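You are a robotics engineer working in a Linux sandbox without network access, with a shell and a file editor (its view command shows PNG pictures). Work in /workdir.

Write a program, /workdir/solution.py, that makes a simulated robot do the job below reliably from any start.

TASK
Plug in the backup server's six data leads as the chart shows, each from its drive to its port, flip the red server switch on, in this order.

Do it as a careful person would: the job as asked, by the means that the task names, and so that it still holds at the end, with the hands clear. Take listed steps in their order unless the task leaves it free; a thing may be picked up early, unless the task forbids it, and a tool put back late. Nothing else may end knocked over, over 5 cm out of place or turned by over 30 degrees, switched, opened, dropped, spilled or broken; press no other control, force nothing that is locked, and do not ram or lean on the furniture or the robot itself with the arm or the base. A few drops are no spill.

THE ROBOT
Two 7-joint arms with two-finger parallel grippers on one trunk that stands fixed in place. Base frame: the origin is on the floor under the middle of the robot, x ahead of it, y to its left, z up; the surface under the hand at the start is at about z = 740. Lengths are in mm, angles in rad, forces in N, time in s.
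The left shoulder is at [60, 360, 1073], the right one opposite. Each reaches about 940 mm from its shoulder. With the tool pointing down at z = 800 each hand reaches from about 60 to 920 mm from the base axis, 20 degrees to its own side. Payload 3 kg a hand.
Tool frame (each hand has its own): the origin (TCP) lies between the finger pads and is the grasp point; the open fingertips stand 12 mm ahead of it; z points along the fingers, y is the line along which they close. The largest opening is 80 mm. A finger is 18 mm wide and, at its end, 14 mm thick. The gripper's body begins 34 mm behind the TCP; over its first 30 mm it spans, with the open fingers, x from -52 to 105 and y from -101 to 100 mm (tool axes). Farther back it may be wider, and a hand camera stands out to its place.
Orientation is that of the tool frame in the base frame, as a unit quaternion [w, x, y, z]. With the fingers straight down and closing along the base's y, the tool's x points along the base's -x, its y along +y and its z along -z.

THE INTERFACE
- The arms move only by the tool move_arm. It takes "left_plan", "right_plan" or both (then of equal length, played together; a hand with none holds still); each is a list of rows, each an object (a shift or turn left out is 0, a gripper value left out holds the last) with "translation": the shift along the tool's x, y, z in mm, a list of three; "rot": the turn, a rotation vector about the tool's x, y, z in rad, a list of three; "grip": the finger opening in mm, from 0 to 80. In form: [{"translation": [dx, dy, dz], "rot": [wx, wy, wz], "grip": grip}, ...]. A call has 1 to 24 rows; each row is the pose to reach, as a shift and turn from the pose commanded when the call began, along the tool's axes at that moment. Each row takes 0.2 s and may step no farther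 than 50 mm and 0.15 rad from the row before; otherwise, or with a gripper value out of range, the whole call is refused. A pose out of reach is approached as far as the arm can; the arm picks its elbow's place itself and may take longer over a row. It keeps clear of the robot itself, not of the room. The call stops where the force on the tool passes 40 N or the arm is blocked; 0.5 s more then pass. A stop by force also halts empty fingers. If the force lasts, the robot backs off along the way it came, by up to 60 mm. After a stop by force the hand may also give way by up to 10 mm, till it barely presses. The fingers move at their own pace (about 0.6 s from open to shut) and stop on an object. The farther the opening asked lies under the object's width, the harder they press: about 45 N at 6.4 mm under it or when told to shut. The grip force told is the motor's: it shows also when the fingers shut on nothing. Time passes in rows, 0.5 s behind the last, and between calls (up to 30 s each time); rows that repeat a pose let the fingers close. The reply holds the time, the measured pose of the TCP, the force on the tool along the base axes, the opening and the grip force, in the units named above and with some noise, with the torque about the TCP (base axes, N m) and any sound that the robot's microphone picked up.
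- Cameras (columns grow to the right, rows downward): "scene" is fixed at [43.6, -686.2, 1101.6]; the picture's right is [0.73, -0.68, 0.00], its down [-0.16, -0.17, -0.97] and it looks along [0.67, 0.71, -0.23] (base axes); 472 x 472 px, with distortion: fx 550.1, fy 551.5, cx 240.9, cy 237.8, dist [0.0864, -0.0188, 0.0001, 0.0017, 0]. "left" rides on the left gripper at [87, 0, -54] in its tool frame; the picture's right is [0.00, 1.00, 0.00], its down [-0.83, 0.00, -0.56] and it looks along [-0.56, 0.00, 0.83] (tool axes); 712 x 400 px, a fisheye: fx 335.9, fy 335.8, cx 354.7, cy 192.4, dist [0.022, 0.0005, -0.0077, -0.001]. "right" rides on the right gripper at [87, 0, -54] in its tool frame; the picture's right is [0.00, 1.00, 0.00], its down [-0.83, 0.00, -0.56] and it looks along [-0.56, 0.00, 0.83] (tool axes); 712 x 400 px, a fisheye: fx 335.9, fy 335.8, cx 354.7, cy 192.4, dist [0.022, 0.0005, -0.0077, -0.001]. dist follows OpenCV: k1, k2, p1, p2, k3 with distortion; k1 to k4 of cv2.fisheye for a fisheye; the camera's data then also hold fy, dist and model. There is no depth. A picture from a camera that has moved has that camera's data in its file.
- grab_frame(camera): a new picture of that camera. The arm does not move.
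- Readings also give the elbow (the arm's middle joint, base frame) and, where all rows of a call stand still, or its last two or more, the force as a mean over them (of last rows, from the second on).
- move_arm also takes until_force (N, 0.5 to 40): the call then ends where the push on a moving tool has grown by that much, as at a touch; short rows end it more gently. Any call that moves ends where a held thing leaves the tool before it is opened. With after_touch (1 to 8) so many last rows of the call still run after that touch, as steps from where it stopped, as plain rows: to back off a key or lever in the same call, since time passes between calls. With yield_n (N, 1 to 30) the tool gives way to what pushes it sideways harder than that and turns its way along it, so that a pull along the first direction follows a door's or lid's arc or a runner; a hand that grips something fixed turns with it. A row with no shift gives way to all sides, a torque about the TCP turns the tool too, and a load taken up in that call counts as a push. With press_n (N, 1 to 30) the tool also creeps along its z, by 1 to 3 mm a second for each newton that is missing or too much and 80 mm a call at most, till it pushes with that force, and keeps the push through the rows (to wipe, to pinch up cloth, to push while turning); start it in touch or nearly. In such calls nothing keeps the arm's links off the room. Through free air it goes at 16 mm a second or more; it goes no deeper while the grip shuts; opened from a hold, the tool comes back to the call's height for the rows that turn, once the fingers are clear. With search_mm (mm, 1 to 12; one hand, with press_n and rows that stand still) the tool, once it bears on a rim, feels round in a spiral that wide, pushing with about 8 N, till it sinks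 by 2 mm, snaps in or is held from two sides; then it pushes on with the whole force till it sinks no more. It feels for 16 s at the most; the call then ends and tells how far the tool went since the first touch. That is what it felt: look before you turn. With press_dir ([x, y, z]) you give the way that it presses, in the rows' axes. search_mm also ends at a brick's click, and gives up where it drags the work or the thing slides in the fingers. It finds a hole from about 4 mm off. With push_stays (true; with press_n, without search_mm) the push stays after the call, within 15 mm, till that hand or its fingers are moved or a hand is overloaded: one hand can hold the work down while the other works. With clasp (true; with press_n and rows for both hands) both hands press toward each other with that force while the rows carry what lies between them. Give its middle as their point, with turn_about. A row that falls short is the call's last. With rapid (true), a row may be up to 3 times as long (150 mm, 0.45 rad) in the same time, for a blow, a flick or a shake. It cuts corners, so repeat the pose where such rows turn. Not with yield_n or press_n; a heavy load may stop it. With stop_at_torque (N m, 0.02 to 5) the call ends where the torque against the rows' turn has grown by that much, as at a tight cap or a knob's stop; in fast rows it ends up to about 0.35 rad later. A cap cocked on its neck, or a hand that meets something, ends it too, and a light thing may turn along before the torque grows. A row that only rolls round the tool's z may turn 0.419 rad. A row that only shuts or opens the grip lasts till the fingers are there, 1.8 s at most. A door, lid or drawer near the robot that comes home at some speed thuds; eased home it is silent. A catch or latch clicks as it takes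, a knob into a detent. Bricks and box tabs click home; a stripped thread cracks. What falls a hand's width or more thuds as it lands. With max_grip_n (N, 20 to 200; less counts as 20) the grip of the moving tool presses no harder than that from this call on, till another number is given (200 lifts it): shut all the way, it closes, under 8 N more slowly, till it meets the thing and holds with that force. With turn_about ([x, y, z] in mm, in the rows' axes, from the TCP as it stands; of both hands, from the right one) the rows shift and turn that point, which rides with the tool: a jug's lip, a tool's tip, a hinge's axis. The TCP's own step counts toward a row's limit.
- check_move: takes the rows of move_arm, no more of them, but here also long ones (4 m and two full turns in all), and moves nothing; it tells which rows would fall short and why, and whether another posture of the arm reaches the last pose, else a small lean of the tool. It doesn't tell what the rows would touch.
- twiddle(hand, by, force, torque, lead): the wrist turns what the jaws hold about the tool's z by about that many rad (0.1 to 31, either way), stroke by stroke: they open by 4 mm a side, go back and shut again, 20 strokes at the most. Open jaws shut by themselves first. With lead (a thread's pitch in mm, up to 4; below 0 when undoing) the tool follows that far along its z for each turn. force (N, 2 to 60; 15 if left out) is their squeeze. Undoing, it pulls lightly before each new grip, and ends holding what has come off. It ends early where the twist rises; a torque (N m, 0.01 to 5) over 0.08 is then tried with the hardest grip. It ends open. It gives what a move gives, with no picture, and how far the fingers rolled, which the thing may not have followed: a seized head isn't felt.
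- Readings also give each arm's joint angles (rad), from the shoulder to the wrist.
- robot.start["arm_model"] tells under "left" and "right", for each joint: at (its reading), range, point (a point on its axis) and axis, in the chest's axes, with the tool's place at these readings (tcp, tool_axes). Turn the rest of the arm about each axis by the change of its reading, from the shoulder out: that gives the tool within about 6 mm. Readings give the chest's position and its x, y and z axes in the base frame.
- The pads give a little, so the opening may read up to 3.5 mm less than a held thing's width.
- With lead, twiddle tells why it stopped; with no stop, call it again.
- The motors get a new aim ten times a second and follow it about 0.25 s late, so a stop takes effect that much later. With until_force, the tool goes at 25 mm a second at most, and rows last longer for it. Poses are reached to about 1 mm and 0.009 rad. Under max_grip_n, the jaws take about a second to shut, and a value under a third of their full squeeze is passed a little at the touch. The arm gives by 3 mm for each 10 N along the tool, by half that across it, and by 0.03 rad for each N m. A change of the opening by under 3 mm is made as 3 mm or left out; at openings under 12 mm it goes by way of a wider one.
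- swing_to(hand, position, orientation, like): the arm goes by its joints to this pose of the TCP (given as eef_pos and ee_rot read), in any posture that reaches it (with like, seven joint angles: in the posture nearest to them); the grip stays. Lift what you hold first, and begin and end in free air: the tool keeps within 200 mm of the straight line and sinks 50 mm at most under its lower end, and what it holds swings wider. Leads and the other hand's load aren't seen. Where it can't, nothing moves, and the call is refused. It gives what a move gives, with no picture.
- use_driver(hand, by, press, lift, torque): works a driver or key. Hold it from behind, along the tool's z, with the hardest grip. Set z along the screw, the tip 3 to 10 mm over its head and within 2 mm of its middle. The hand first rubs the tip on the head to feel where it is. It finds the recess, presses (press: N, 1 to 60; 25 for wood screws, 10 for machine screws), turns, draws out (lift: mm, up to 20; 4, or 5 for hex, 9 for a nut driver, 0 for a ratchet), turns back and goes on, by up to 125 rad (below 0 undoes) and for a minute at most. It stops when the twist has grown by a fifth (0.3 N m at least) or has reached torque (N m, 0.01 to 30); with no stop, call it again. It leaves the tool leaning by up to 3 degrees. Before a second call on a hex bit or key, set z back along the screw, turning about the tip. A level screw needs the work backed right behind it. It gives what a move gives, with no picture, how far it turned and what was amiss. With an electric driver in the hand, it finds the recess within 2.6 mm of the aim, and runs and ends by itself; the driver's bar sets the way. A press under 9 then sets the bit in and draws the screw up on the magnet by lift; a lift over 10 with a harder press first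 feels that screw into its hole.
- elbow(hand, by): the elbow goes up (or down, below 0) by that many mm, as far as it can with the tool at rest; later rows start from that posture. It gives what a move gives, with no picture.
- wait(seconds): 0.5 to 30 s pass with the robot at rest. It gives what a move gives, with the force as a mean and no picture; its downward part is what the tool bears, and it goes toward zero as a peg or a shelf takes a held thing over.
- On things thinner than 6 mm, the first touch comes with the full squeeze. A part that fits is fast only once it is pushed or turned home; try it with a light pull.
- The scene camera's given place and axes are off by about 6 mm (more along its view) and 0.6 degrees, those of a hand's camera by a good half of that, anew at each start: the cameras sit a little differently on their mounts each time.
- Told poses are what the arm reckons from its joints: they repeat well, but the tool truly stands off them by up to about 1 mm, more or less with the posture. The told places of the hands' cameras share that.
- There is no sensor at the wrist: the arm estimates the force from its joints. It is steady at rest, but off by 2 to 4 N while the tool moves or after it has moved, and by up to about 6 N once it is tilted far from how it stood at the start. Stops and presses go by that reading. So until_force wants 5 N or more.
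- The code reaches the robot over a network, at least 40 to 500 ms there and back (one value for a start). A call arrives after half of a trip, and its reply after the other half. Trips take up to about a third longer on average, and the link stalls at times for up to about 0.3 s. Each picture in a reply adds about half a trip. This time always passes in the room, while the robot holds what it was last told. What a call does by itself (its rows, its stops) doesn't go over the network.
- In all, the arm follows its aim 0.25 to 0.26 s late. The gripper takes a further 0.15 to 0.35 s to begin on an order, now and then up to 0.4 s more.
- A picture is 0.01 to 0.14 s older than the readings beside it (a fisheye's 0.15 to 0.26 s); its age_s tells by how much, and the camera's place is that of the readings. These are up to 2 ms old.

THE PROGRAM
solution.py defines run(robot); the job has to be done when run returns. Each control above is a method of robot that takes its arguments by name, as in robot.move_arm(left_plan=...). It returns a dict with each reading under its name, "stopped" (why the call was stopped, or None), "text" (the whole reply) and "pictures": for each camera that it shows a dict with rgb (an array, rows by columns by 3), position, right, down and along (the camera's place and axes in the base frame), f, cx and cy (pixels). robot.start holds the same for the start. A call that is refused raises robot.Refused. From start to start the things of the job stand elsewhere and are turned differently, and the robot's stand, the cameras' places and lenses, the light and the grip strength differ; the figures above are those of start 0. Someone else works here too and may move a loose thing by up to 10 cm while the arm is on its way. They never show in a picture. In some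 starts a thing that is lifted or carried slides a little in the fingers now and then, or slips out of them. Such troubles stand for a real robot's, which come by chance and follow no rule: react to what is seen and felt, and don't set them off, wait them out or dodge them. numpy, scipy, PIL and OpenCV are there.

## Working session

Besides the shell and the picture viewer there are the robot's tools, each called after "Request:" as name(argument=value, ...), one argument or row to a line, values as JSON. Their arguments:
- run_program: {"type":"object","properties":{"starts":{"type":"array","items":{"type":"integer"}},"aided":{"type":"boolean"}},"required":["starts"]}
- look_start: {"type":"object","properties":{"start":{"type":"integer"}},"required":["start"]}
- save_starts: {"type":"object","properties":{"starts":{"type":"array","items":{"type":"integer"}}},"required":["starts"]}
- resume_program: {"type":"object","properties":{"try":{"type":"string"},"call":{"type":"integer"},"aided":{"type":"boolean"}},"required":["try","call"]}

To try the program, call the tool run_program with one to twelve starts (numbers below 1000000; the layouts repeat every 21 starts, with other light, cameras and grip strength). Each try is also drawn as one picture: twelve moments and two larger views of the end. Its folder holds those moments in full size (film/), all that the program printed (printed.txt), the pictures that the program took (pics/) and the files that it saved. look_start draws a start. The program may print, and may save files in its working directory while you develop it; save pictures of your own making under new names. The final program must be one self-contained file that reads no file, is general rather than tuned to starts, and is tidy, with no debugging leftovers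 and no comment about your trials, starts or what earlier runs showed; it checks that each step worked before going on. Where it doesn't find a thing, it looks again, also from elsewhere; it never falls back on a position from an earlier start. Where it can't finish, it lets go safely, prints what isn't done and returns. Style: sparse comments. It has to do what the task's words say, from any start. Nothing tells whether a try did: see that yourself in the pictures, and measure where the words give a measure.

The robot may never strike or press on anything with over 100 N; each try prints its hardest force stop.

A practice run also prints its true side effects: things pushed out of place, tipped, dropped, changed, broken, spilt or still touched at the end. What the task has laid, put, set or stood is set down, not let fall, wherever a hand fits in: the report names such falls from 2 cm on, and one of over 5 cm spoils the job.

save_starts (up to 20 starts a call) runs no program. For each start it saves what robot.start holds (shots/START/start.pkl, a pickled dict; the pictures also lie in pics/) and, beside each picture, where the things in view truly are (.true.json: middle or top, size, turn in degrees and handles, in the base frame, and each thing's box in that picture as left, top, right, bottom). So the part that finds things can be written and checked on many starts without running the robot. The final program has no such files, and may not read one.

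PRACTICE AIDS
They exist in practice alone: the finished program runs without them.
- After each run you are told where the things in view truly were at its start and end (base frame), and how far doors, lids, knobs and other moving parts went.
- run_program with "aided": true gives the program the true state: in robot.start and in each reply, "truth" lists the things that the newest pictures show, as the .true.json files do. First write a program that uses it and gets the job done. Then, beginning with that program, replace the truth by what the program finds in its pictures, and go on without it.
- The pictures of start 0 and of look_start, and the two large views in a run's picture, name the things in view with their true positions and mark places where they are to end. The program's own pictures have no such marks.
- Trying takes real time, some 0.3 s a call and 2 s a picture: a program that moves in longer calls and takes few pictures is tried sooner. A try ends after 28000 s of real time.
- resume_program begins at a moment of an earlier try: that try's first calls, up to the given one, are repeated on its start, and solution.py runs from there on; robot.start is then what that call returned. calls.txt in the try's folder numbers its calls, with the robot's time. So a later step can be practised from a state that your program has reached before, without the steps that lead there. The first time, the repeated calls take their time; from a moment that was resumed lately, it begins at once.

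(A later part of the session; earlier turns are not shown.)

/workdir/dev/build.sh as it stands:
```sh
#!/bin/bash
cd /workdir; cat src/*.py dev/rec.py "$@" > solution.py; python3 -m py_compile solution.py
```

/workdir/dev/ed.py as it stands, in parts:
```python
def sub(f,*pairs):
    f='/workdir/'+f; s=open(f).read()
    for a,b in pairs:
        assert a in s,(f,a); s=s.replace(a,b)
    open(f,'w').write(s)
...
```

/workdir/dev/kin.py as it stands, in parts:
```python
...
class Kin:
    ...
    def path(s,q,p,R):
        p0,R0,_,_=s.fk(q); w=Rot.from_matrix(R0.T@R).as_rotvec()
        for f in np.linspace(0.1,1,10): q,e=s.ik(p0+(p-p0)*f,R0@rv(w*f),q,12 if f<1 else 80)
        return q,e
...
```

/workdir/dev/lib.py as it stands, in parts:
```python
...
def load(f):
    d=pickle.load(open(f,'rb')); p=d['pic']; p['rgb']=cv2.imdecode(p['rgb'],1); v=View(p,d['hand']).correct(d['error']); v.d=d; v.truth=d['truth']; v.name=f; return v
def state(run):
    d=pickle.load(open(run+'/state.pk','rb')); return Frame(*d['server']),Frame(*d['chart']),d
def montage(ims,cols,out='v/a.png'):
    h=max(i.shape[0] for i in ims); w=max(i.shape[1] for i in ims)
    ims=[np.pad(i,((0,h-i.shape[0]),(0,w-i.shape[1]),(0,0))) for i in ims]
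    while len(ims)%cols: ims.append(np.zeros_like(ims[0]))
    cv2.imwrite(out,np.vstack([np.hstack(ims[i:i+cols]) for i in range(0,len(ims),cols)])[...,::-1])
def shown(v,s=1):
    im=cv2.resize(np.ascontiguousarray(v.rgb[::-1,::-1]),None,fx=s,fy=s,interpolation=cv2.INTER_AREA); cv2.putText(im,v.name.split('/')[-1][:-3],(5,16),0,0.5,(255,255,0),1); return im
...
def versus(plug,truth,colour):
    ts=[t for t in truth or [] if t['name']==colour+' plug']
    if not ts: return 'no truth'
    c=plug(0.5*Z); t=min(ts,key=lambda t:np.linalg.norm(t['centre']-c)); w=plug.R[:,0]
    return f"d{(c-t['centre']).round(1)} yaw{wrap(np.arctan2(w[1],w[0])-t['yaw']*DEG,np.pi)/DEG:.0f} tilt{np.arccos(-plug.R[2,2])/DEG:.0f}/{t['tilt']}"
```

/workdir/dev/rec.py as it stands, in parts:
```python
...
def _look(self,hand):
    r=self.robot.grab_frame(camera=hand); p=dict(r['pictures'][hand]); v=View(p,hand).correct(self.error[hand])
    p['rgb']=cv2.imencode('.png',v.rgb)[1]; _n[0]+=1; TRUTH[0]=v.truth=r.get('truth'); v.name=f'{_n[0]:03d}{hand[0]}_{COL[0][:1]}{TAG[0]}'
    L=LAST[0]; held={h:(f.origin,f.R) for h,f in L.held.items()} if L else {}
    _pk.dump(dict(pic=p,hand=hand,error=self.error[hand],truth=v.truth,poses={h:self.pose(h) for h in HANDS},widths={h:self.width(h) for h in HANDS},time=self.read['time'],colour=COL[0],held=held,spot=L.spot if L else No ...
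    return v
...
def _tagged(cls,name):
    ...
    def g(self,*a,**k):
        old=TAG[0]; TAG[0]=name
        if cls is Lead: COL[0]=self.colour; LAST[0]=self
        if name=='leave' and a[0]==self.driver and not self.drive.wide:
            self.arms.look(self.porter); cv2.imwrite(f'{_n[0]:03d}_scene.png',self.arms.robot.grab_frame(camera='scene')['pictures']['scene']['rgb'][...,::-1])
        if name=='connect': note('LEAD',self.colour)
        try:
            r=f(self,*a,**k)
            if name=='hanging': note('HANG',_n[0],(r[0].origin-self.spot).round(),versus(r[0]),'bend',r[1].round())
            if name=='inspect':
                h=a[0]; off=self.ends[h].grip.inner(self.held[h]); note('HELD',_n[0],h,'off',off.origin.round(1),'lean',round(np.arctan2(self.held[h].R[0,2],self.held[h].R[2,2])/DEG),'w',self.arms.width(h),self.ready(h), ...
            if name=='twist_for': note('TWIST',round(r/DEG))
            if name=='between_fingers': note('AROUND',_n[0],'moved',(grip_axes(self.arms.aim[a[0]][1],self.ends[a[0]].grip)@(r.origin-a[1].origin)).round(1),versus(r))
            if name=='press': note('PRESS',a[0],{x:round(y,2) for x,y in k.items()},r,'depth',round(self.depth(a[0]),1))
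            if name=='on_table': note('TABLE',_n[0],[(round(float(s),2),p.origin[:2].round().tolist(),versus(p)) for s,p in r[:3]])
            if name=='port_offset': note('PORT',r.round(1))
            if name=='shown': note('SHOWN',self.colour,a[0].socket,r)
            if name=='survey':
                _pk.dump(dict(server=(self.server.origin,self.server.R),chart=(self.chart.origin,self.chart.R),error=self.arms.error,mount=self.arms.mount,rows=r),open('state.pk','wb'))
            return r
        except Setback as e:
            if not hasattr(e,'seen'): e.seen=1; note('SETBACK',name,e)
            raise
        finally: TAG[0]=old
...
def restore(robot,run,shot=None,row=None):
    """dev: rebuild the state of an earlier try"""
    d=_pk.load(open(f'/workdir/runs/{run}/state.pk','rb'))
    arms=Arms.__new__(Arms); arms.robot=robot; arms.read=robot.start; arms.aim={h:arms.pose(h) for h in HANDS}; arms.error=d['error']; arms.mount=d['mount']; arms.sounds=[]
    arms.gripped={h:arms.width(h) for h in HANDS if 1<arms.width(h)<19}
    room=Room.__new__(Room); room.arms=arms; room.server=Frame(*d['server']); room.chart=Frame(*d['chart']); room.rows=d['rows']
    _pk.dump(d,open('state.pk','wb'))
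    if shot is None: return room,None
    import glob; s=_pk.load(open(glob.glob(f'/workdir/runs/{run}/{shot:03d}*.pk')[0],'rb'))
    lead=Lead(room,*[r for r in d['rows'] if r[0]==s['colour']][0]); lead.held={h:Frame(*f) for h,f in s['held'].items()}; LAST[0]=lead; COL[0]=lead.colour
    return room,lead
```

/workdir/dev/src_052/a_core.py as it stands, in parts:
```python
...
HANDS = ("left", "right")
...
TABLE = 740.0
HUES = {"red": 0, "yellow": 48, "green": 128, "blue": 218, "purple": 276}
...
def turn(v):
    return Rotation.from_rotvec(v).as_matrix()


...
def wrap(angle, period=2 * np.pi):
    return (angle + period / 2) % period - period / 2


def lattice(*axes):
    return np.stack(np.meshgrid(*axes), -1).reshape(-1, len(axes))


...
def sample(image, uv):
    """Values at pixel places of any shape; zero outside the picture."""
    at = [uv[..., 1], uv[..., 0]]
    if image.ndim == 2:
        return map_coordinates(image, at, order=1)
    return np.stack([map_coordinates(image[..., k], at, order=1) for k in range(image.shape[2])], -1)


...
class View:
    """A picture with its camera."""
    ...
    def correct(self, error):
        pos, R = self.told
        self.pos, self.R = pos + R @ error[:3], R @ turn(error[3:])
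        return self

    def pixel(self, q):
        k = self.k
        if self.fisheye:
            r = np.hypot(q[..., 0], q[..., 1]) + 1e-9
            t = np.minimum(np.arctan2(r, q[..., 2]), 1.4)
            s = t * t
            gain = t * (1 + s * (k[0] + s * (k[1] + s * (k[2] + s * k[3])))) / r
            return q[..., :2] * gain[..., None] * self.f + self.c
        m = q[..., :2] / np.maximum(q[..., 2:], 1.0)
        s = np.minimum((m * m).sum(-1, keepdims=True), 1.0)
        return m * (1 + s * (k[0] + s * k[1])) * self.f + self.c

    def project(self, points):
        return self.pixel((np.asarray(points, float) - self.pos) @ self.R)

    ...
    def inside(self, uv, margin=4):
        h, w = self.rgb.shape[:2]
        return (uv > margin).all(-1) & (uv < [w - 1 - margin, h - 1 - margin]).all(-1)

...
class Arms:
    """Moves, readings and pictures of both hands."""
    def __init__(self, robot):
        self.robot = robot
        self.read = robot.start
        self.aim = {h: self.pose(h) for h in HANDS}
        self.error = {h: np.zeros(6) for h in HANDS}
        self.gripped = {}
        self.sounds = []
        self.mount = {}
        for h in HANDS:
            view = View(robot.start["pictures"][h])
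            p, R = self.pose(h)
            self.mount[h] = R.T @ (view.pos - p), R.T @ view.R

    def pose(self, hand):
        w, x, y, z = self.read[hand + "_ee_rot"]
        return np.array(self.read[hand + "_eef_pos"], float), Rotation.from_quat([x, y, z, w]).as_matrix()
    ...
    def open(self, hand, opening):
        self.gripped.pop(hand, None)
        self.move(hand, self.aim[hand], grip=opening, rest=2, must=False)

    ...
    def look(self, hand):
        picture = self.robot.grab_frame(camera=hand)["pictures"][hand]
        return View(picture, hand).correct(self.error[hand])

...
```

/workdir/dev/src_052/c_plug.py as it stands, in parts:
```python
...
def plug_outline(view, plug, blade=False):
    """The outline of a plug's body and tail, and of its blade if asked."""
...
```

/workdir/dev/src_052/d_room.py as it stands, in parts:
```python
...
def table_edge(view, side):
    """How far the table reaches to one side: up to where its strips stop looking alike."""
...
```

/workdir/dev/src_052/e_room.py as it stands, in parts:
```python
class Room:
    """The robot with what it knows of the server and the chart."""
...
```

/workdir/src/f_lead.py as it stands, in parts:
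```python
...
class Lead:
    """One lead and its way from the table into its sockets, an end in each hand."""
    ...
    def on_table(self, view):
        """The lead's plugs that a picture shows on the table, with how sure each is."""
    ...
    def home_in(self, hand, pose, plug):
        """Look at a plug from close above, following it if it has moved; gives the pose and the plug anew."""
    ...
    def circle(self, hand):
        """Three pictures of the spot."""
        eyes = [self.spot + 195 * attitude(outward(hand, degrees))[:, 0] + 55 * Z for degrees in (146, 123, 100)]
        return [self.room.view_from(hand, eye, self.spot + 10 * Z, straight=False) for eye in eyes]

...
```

```bash
cd /workdir; python3 - <<'E'
exec(open('dev/ed.py').read())
sub('src/a_core.py',
('''        self.pos, self.R = pos + R @ error[:3], R @ turn(error[3:])
        return self
''','''        self.pos, self.R = pos + R @ error[:3], R @ turn(error[3:])
        return self

    def cast(self):
        """The camera's colour cast, as the grey table shows it."""
        uv = self.project(lattice(np.arange(400, 850, 10), np.arange(-400, 400, 10), [TABLE]))
        colours = sample(self.rgb + 1.0, uv[self.inside(uv)])
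        return np.median(colours / colours.mean(1, keepdims=True), 0)

    def balance(self, cast):
        """Take a colour cast out, without tinting what is burnt out."""
        plain = self.rgb / cast
        self.rgb = np.where(self.rgb > 250, plain.max(2, keepdims=True), plain).clip(0, 255).round().astype(np.uint8)
        return self
'''),
('''        self.mount = {}
        for h in HANDS:''','''        self.mount, self.cast = {}, {}
        for h in HANDS:'''),
('''R.T @ view.R

''','''R.T @ view.R
            self.cast[h] = view.cast()

'''),
('return View(picture, hand).correct(self.error[hand])','return View(picture, hand).balance(self.cast[hand]).correct(self.error[hand])'))
sub('dev/rec.py',("v=View(p,hand).correct(self.error[hand])","v=View(p,hand).balance(self.cast[hand]).correct(self.error[hand])"),
("mount=self.arms.mount,rows=r)","mount=self.arms.mount,cast=self.arms.cast,rows=r)"),
("arms.mount=d['mount'];","arms.mount=d['mount']; arms.cast=d.get('cast',{h:np.ones(3) for h in HANDS});"))
E
cat >> dev/lib.py <<'E'
_casts={}
def loadb(f):
    """an old run's picture, balanced"""
    v=load(f); run=os.path.dirname(f)
    if (run,v.hand) not in _casts: _casts[run,v.hand]=load(glob.glob(run+'/00[12]'+v.hand[0]+'_*.pk')[0]).cast()
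    return v.balance(_casts[run,v.hand])
E
grep -n -E "# (LEAD|SETBACK)" runs/052_start71/log.txt | cut -c1-200 | head -70; ls runs/052_start71 | grep -E "_(g|r|y|p)(search|home_in)" | tr '\n' ' '
cat > /tmp/wb.py <<'E'
exec(open('/workdir/dev/lib.py').read())
run='runs/052_start71/'
ims=[]
for n in (3,9,63,69,22,28):
    f=glob.glob(run+f'{n:03d}*.pk')[0]; ims+=[shown(load(f),0.7),shown(loadb(f),0.7)]
montage(ims,4)
print([table_edge(g(glob.glob(run+f'{n:03d}*.pk')[0]),s) for g in (load,loadb) for n,s in ((3,1),(4,-1))])
E
python3 /tmp/wb.py
```

```text
18:   # LEAD blue
73:   # SETBACK hanging the hanging blue plug was not seen
100:   # SETBACK hanging the hanging blue plug was not seen
189:   # LEAD white
220:   # SETBACK home_in the white plug was not seen from close by
257:   # SETBACK home_in the white plug was not seen from close by
302:   # SETBACK home_in the white plug was not seen from close by
353:   # SETBACK home_in the white plug was not seen from close by
398:   # SETBACK home_in the white plug was not seen from close by
443:   # SETBACK home_in the white plug was not seen from close by
465:   # LEAD green
504:   # SETBACK home_in the green plug was not seen from close by
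549:   # SETBACK home_in the green plug was not seen from close by
584:   # SETBACK search no green plug was found within reach
619:   # SETBACK search no green plug was found within reach
654:   # SETBACK search no green plug was found within reach
699:   # SETBACK home_in the green plug was not seen from close by
721:   # LEAD yellow
827:   # LEAD red
842:   # SETBACK home_in the red plug was not seen from close by
879:   # SETBACK home_in the red plug was not seen from close by
924:   # SETBACK home_in the red plug was not seen from close by
975:   # SETBACK home_in the red plug was not seen from close by
1020:   # SETBACK home_in the red plug was not seen from close by
1065:   # SETBACK home_in the red plug was not seen from close by
1087:   # LEAD purple
1124:   # SETBACK hanging the hanging purple plug was not seen
1151:   # SETBACK hanging the hanging purple plug was not seen
1178:   # SETBACK hanging the hanging purple plug was not seen
1229:   # SETBACK hanging the hanging purple plug was not seen
1256:   # SETBACK hanging the hanging purple plug was not seen
1283:   # SETBACK hanging the hanging purple plug was not seen
1319:   # LEAD white
1358:   # SETBACK home_in the white plug was not seen from close by
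1403:   # SETBACK home_in the white plug was not seen from close by
137l_gsearch.pk 138r_gsearch.pk 139l_gsearch.pk 140r_gsearch.pk 141l_gsearch.pk 142r_gsearch.pk 143l_gsearch.pk 144r_gsearch.pk 145l_ghome_in.pk 146l_ghome_in.pk 147l_ghome_in.pk 148l_ghome_in.pk 149l_gsearch.pk 150r_gsearch.pk 151l_gsearch.pk 152r_gsearch.pk 153l_gsearch.pk 154r_gsearch.pk 155l_gsearch.pk 156r_gsearch.pk 157l_ghome_in.pk 158l_ghome_in.pk 159l_ghome_in.pk 160l_ghome_in.pk 161l_gsearch.pk 162r_gsearch.pk 163l_gsearch.pk 164r_gsearch.pk 165l_gsearch.pk 166r_gsearch.pk 167l_gsearch.pk 168r_gsearch.pk 169l_gsearch.pk 170r_gsearch.pk 171l_gsearch.pk 172r_gsearch.pk 173l_gsearch.pk 174r_gsearch.pk 175l_gsearch.pk 176r_gsearch.pk 177l_gsearch.pk 178r_gsearch.pk 179l_gsearch.pk 180r_gsearch.pk 181l_gsearch.pk 182r_gsearch.pk 183l_gsearch.pk 184r_gsearch.pk 185l_gsearch.pk 186r_gsearch.pk 187l_gsearch.pk 188r_gsearch.pk 189l_gsearch.pk 190r_gsearch.pk 191l_gsearch.pk 192r_gsearch.pk 193l_ghome_in.pk 194l_ghome_in.pk 195l_ghome_in.pk 196l_ghome_in.pk 203l_ysearch.pk 204r_ysearch.pk 205r_yhome_in.pk 229l_rsearch.pk 230r_rsearch.pk 231l_rhome_in.pk 232l_rhome_in.pk 233l_rhome_in.pk 234l_rhome_in.pk 235l_rsearch.pk 236r_rsearch.pk 237l_rsearch.pk 238r_rsearch.pk 239l_rsearch.pk 240r_rsearch.pk 241l_rhome_in.pk 242l_rhome_in.pk 243l_rhome_in.pk 244l_rhome_in.pk 245l_rsearch.pk 246r_rsearch.pk 247l_rsearch.pk 248r_rsearch.pk 249l_rsearch.pk 250r_rsearch.pk 251l_rsearch.pk 252r_rsearch.pk 253l_rhome_in.pk 254l_rhome_in.pk 255l_rhome_in.pk 256l_rhome_in.pk 257l_rsearch.pk 258r_rsearch.pk 259l_rsearch.pk 260r_rsearch.pk 261l_rsearch.pk 262r_rsearch.pk 263l_rsearch.pk 264r_rsearch.pk 265l_rhome_in.pk 266l_rhome_in.pk 267l_rhome_in.pk 268l_rhome_in.pk 269l_rsearch.pk 270r_rsearch.pk 271l_rsearch.pk 272r_rsearch.pk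 273l_rsearch.pk 274r_rsearch.pk 275l_rsearch.pk 276r_rsearch.pk 277l_rhome_in.pk 278l_rhome_in.pk 279l_rhome_in.pk 280l_rhome_in.pk 281l_rsearch.pk 282r_rsearch.pk 283l_rsearch.pk 284r_rsearch.pk 285l_rsearch.pk 286r_rsearch.pk 287l_rsearch.pk 288r_rsearch.pk 289l_rhome_in.pk 290l_rhome_in.pk 291l_rhome_in.pk 292l_rhome_in.pk 299l_psearch.pk 300r_psearch.pk 301r_phome_in.pk 329l_psearch.pk 330r_psearch.pk 331r_phome_in.pk [664.0, -536.0, 664.0, -536.0]
```

View /workdir/v/a.png

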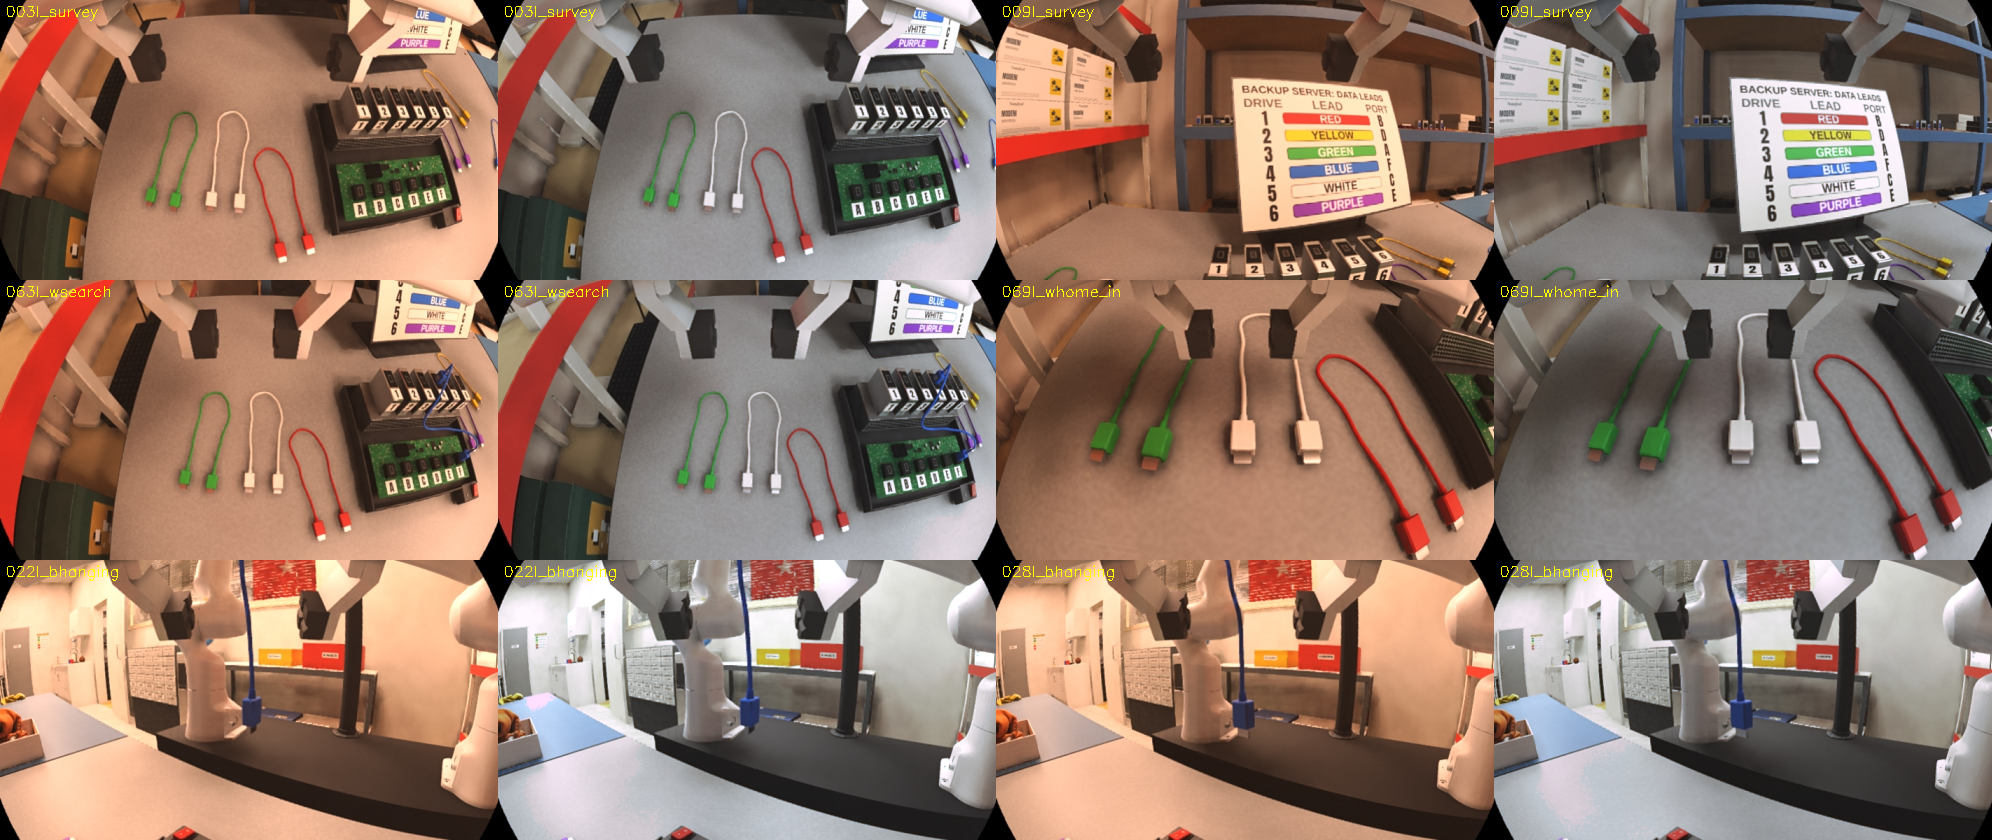

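```bash
cd /workdir; python3 - <<'E'
exec(open('dev/ed.py').read())
sub('src/a_core.py',('''        self.rgb = np.where(self.rgb > 250, plain.max(2, keepdims=True), plain).clip(0, 255).round().astype(np.uint8)
''','''        floor = np.median(plain, 2, keepdims=True) * (self.rgb > 250)
        self.rgb = np.maximum(plain, floor).clip(0, 255).round().astype(np.uint8)
'''))
E
cat > /tmp/wb2.py <<'E'
exec(open('/workdir/dev/lib.py').read())
def setup(f,g):
    run=os.path.dirname(f); v=g(f); s,c,d=state(run)
    room=Room.__new__(Room); room.server,room.chart,room.edges,room.ends=s,c,[664,-536],[]
    a=Arms.__new__(Arms); a.mount=d['mount']; a.aim=v.d['poses']; a.reaches=lambda *x:True; room.arms=a
    leads={r[0]:Lead(room,*r) for r in d['rows']}
    return v,leads[v.d['colour']]
run='runs/052_start71/'
for n in (63,69,137,139,143,145,146,229,231):
    f=glob.glob(run+f'{n:03d}*.pk')[0]
    for g in (load,loadb):
        v,L=setup(f,g); print(f[-18:],g.__name__,[(round(float(s),2),versus(p,v.truth,L.colour)) for s,p in L.on_table(v)[:3]])
v=load(run+'137l_gsearch.pk'); b=loadb(run+'137l_gsearch.pk')
for t in v.truth:
    if 'plug' in t['name']:
        uv=v.project(np.array(t['centre']))
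        for x in (v,b):
            c=sample(x.rgb.astype(np.float32),uv[None]); print(t['name'],c,cv2.cvtColor(c[None]/255,cv2.COLOR_RGB2HSV),end=' | ')
        print()
t=time.time(); v.balance(np.ones(3)); print(time.time()-t)
E
python3 /tmp/wb2.py
```

```text
71/063l_wsearch.pk load [(0.52, 'd[ 294.4 -475.4    0.3] yaw-64 tilt90/90'), (0.51, 'd[ 2.2 -3.5 -0. ] yaw-5 tilt90/90')]
71/063l_wsearch.pk loadb [(0.95, 'd[-0.8 -2.2 -0.1] yaw-1 tilt90/90'), (0.89, 'd[-1.  -2.  -0.1] yaw-1 tilt90/90')]
1/069l_whome_in.pk load []
1/069l_whome_in.pk loadb [(0.86, 'd[-1.6 -0.9 -0.5] yaw-0 tilt90/90'), (0.65, 'd[-1.4 -0.6 -0.1] yaw-2 tilt90/90'), (0.62, 'd[21.8 84.1  0.3] yaw-5 tilt90/90')]
71/137l_gsearch.pk load []
71/137l_gsearch.pk loadb [(0.95, 'd[-0.9 -1.7 -0.1] yaw0 tilt90/90'), (0.9, 'd[-1.5 -1.2 -0.1] yaw0 tilt90/90')]
71/139l_gsearch.pk load []
71/139l_gsearch.pk loadb [(0.55, 'd[-4.  -1.1  0.1] yaw0 tilt90/90')]
71/143l_gsearch.pk load []
71/143l_gsearch.pk loadb [(0.57, 'd[-3.  -0.5  0.1] yaw-1 tilt90/90')]
1/145l_ghome_in.pk load []
1/145l_ghome_in.pk loadb [(0.98, 'd[-1.8  0.1 -0.2] yaw0 tilt90/90'), (0.96, 'd[-1.2 -0.6  0. ] yaw0 tilt90/90')]
1/146l_ghome_in.pk load []
1/146l_ghome_in.pk loadb [(0.98, 'd[-1.8  0.2 -0.3] yaw0 tilt91/90'), (0.95, 'd[-1.3 -0.4  0. ] yaw0 tilt90/90')]
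71/229l_rsearch.pk load []
71/229l_rsearch.pk loadb [(0.99, 'd[-0.9 -1.3 -0. ] yaw1 tilt90/90'), (0.98, 'd[-0.7 -1.5 -0. ] yaw1 tilt90/90')]
1/231l_rhome_in.pk load []
1/231l_rhome_in.pk loadb [(0.95, 'd[-1.1 -0.1  0.6] yaw-1 tilt89/90'), (0.95, 'd[-0.9  0.2  0.5] yaw1 tilt90/90')]
red plug [[247.88  66.27  49.27]] [[[5.14 0.8  0.97]]] | red plug [[192.88  69.27  65.15]] [[[1.93 0.66 0.76]]] | 
red plug [[248.1   63.38  47.  ]] [[[4.89 0.81 0.97]]] | red plug [[193.    66.38  62.  ]] [[[2.01 0.68 0.76]]] | 
yellow plug [[154.42  84.49  11.23]] [[[30.7   0.93  0.61]]] | yellow plug [[120.03  88.49  15.08]] [[[41.97  0.87  0.47]]] | 
yellow plug [[148.45  79.63   7.77]] [[[30.65  0.95  0.58]]] | yellow plug [[115.11  83.36  10.47]] [[[41.79  0.91  0.45]]] | 
green plug [[ 80.   153.04  46.  ]] [[[100.94   0.7    0.6 ]]] | green plug [[ 62.   160.04  61.  ]] [[[119.39   0.62   0.63]]] | 
green plug [[ 81.35 158.12  48.54]] [[[102.04   0.69   0.62]]] | green plug [[ 63.35 165.93  64.09]] [[[120.43   0.62   0.65]]] | 
blue plug [[37.9  39.03 56.49]] [[[236.37   0.33   0.22]]] | blue plug [[29.24 41.03 74.73]] [[[224.45   0.61   0.29]]] | 
blue plug [[59.11 45.7  49.58]] [[[342.67   0.23   0.23]]] | blue plug [[46.02 48.04 65.35]] [[[233.72   0.3    0.26]]] | 
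white plug [[254.   222.   181.31]] [[[33.59  0.29  1.  ]]] | white plug [[233.   233.   239.62]] [[[240.     0.03   0.94]]] | 
white plug [[254.76 220.76 179.7 ]] [[[32.82  0.29  1.  ]]] | white plug [[231.52 231.52 237.7 ]] [[[240.     0.03   0.93]]] | 
0.010367393493652344
```

```bash
cd /workdir; cat > /tmp/hues.py <<'E'
exec(open('/workdir/dev/lib.py').read())
H={c:{0:[],1:[]} for c in HUES}
for run in sorted(glob.glob('runs/04[89]*')+glob.glob('runs/052*')):
    for f in sorted(glob.glob(run+'/*home_in.pk'))[:12]:
        v=load(f); c=v.d['colour']
        if c=='white' or not v.truth: continue
        b=loadb(f)
        for t in v.truth:
            if t['name']==c+' plug' and t['centre'][2]<750:
                uv=v.project(np.array(t['centre'])+lattice([-3,0,3],[-3,0,3],[5]))
                if not v.inside(uv).all(): continue
                for k,x in enumerate((v,b)):
                    m=np.median(sample(x.rgb.astype(np.float32),uv),0); h=cv2.cvtColor(m[None,None]/255,cv2.COLOR_RGB2HSV)[0,0]
                    if h[1]>0.3: H[c][k].append((wrap(h[0]-HUES[c],360),h[1]))
for c in H:
    for k in (0,1):
        a=np.array(H[c][k]); 
        if len(a): print(c,k,len(a),np.percentile(a[:,0],[1,5,50,95,99]),np.percentile(a[:,1],[1,5,50,95]))
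E
python3 /tmp/hues.py; cat > /tmp/wb3.py <<'E'
exec(open('/tmp/wb2.py').read().split("run='runs")[0])
ims=[]
for f in ['runs/052_start71/069l_whome_in.pk','runs/052_start71/070l_whome_in.pk']:
    v,L=setup(f,loadb); keep={}
    tm=table_map
    def table_map(*a):
        keep['m']=tm(*a); return keep['m']
    pl=L.on_table(v); table_map=tm
    im=v.rgb.copy()
    for s,p in pl:
        for q in v.project(plug_outline(v,p)[0]): cv2.circle(im,tuple(q.round().astype(int).tolist()),1,(255,0,255),-1)
    print([round(s,2) for s,p in pl])
    ims+=[im[::-1,::-1],np.repeat((keep['m']*255).astype(np.uint8)[::-1,::-1,None],3,2)]
montage(ims,2)
E
python3 /tmp/wb3.py
```

```text
red 0 118 [0.27 0.83 1.68 2.75 3.25] [0.71 0.75 0.81 0.83]
red 1 119 [-0.45 -0.    0.93  1.79  2.16] [0.57 0.73 0.79 0.82]
yellow 0 88 [-17.76  -5.16  -0.72   4.66   8.02] [0.45 0.82 0.85 0.87]
yellow 1 87 [-10.62  -2.76   0.79   5.61   6.91] [0.69 0.81 0.84 0.85]
green 0 74 [-18.46 -14.77  -7.84   0.34   1.51] [0.46 0.5  0.62 0.66]
green 1 74 [-11.05  -7.85  -5.36  -3.67  -2.85] [0.42 0.46 0.62 0.65]
blue 0 72 [-3.42 -2.46  2.54  6.47  7.38] [0.69 0.7  0.75 0.78]
blue 1 72 [-2.56 -1.47  3.79  7.21  7.87] [0.71 0.73 0.77 0.79]
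[np.float64(0.86), np.float64(0.65), np.float64(0.62)]
[np.float64(0.84), np.float64(0.63), np.float64(0.56)]
```

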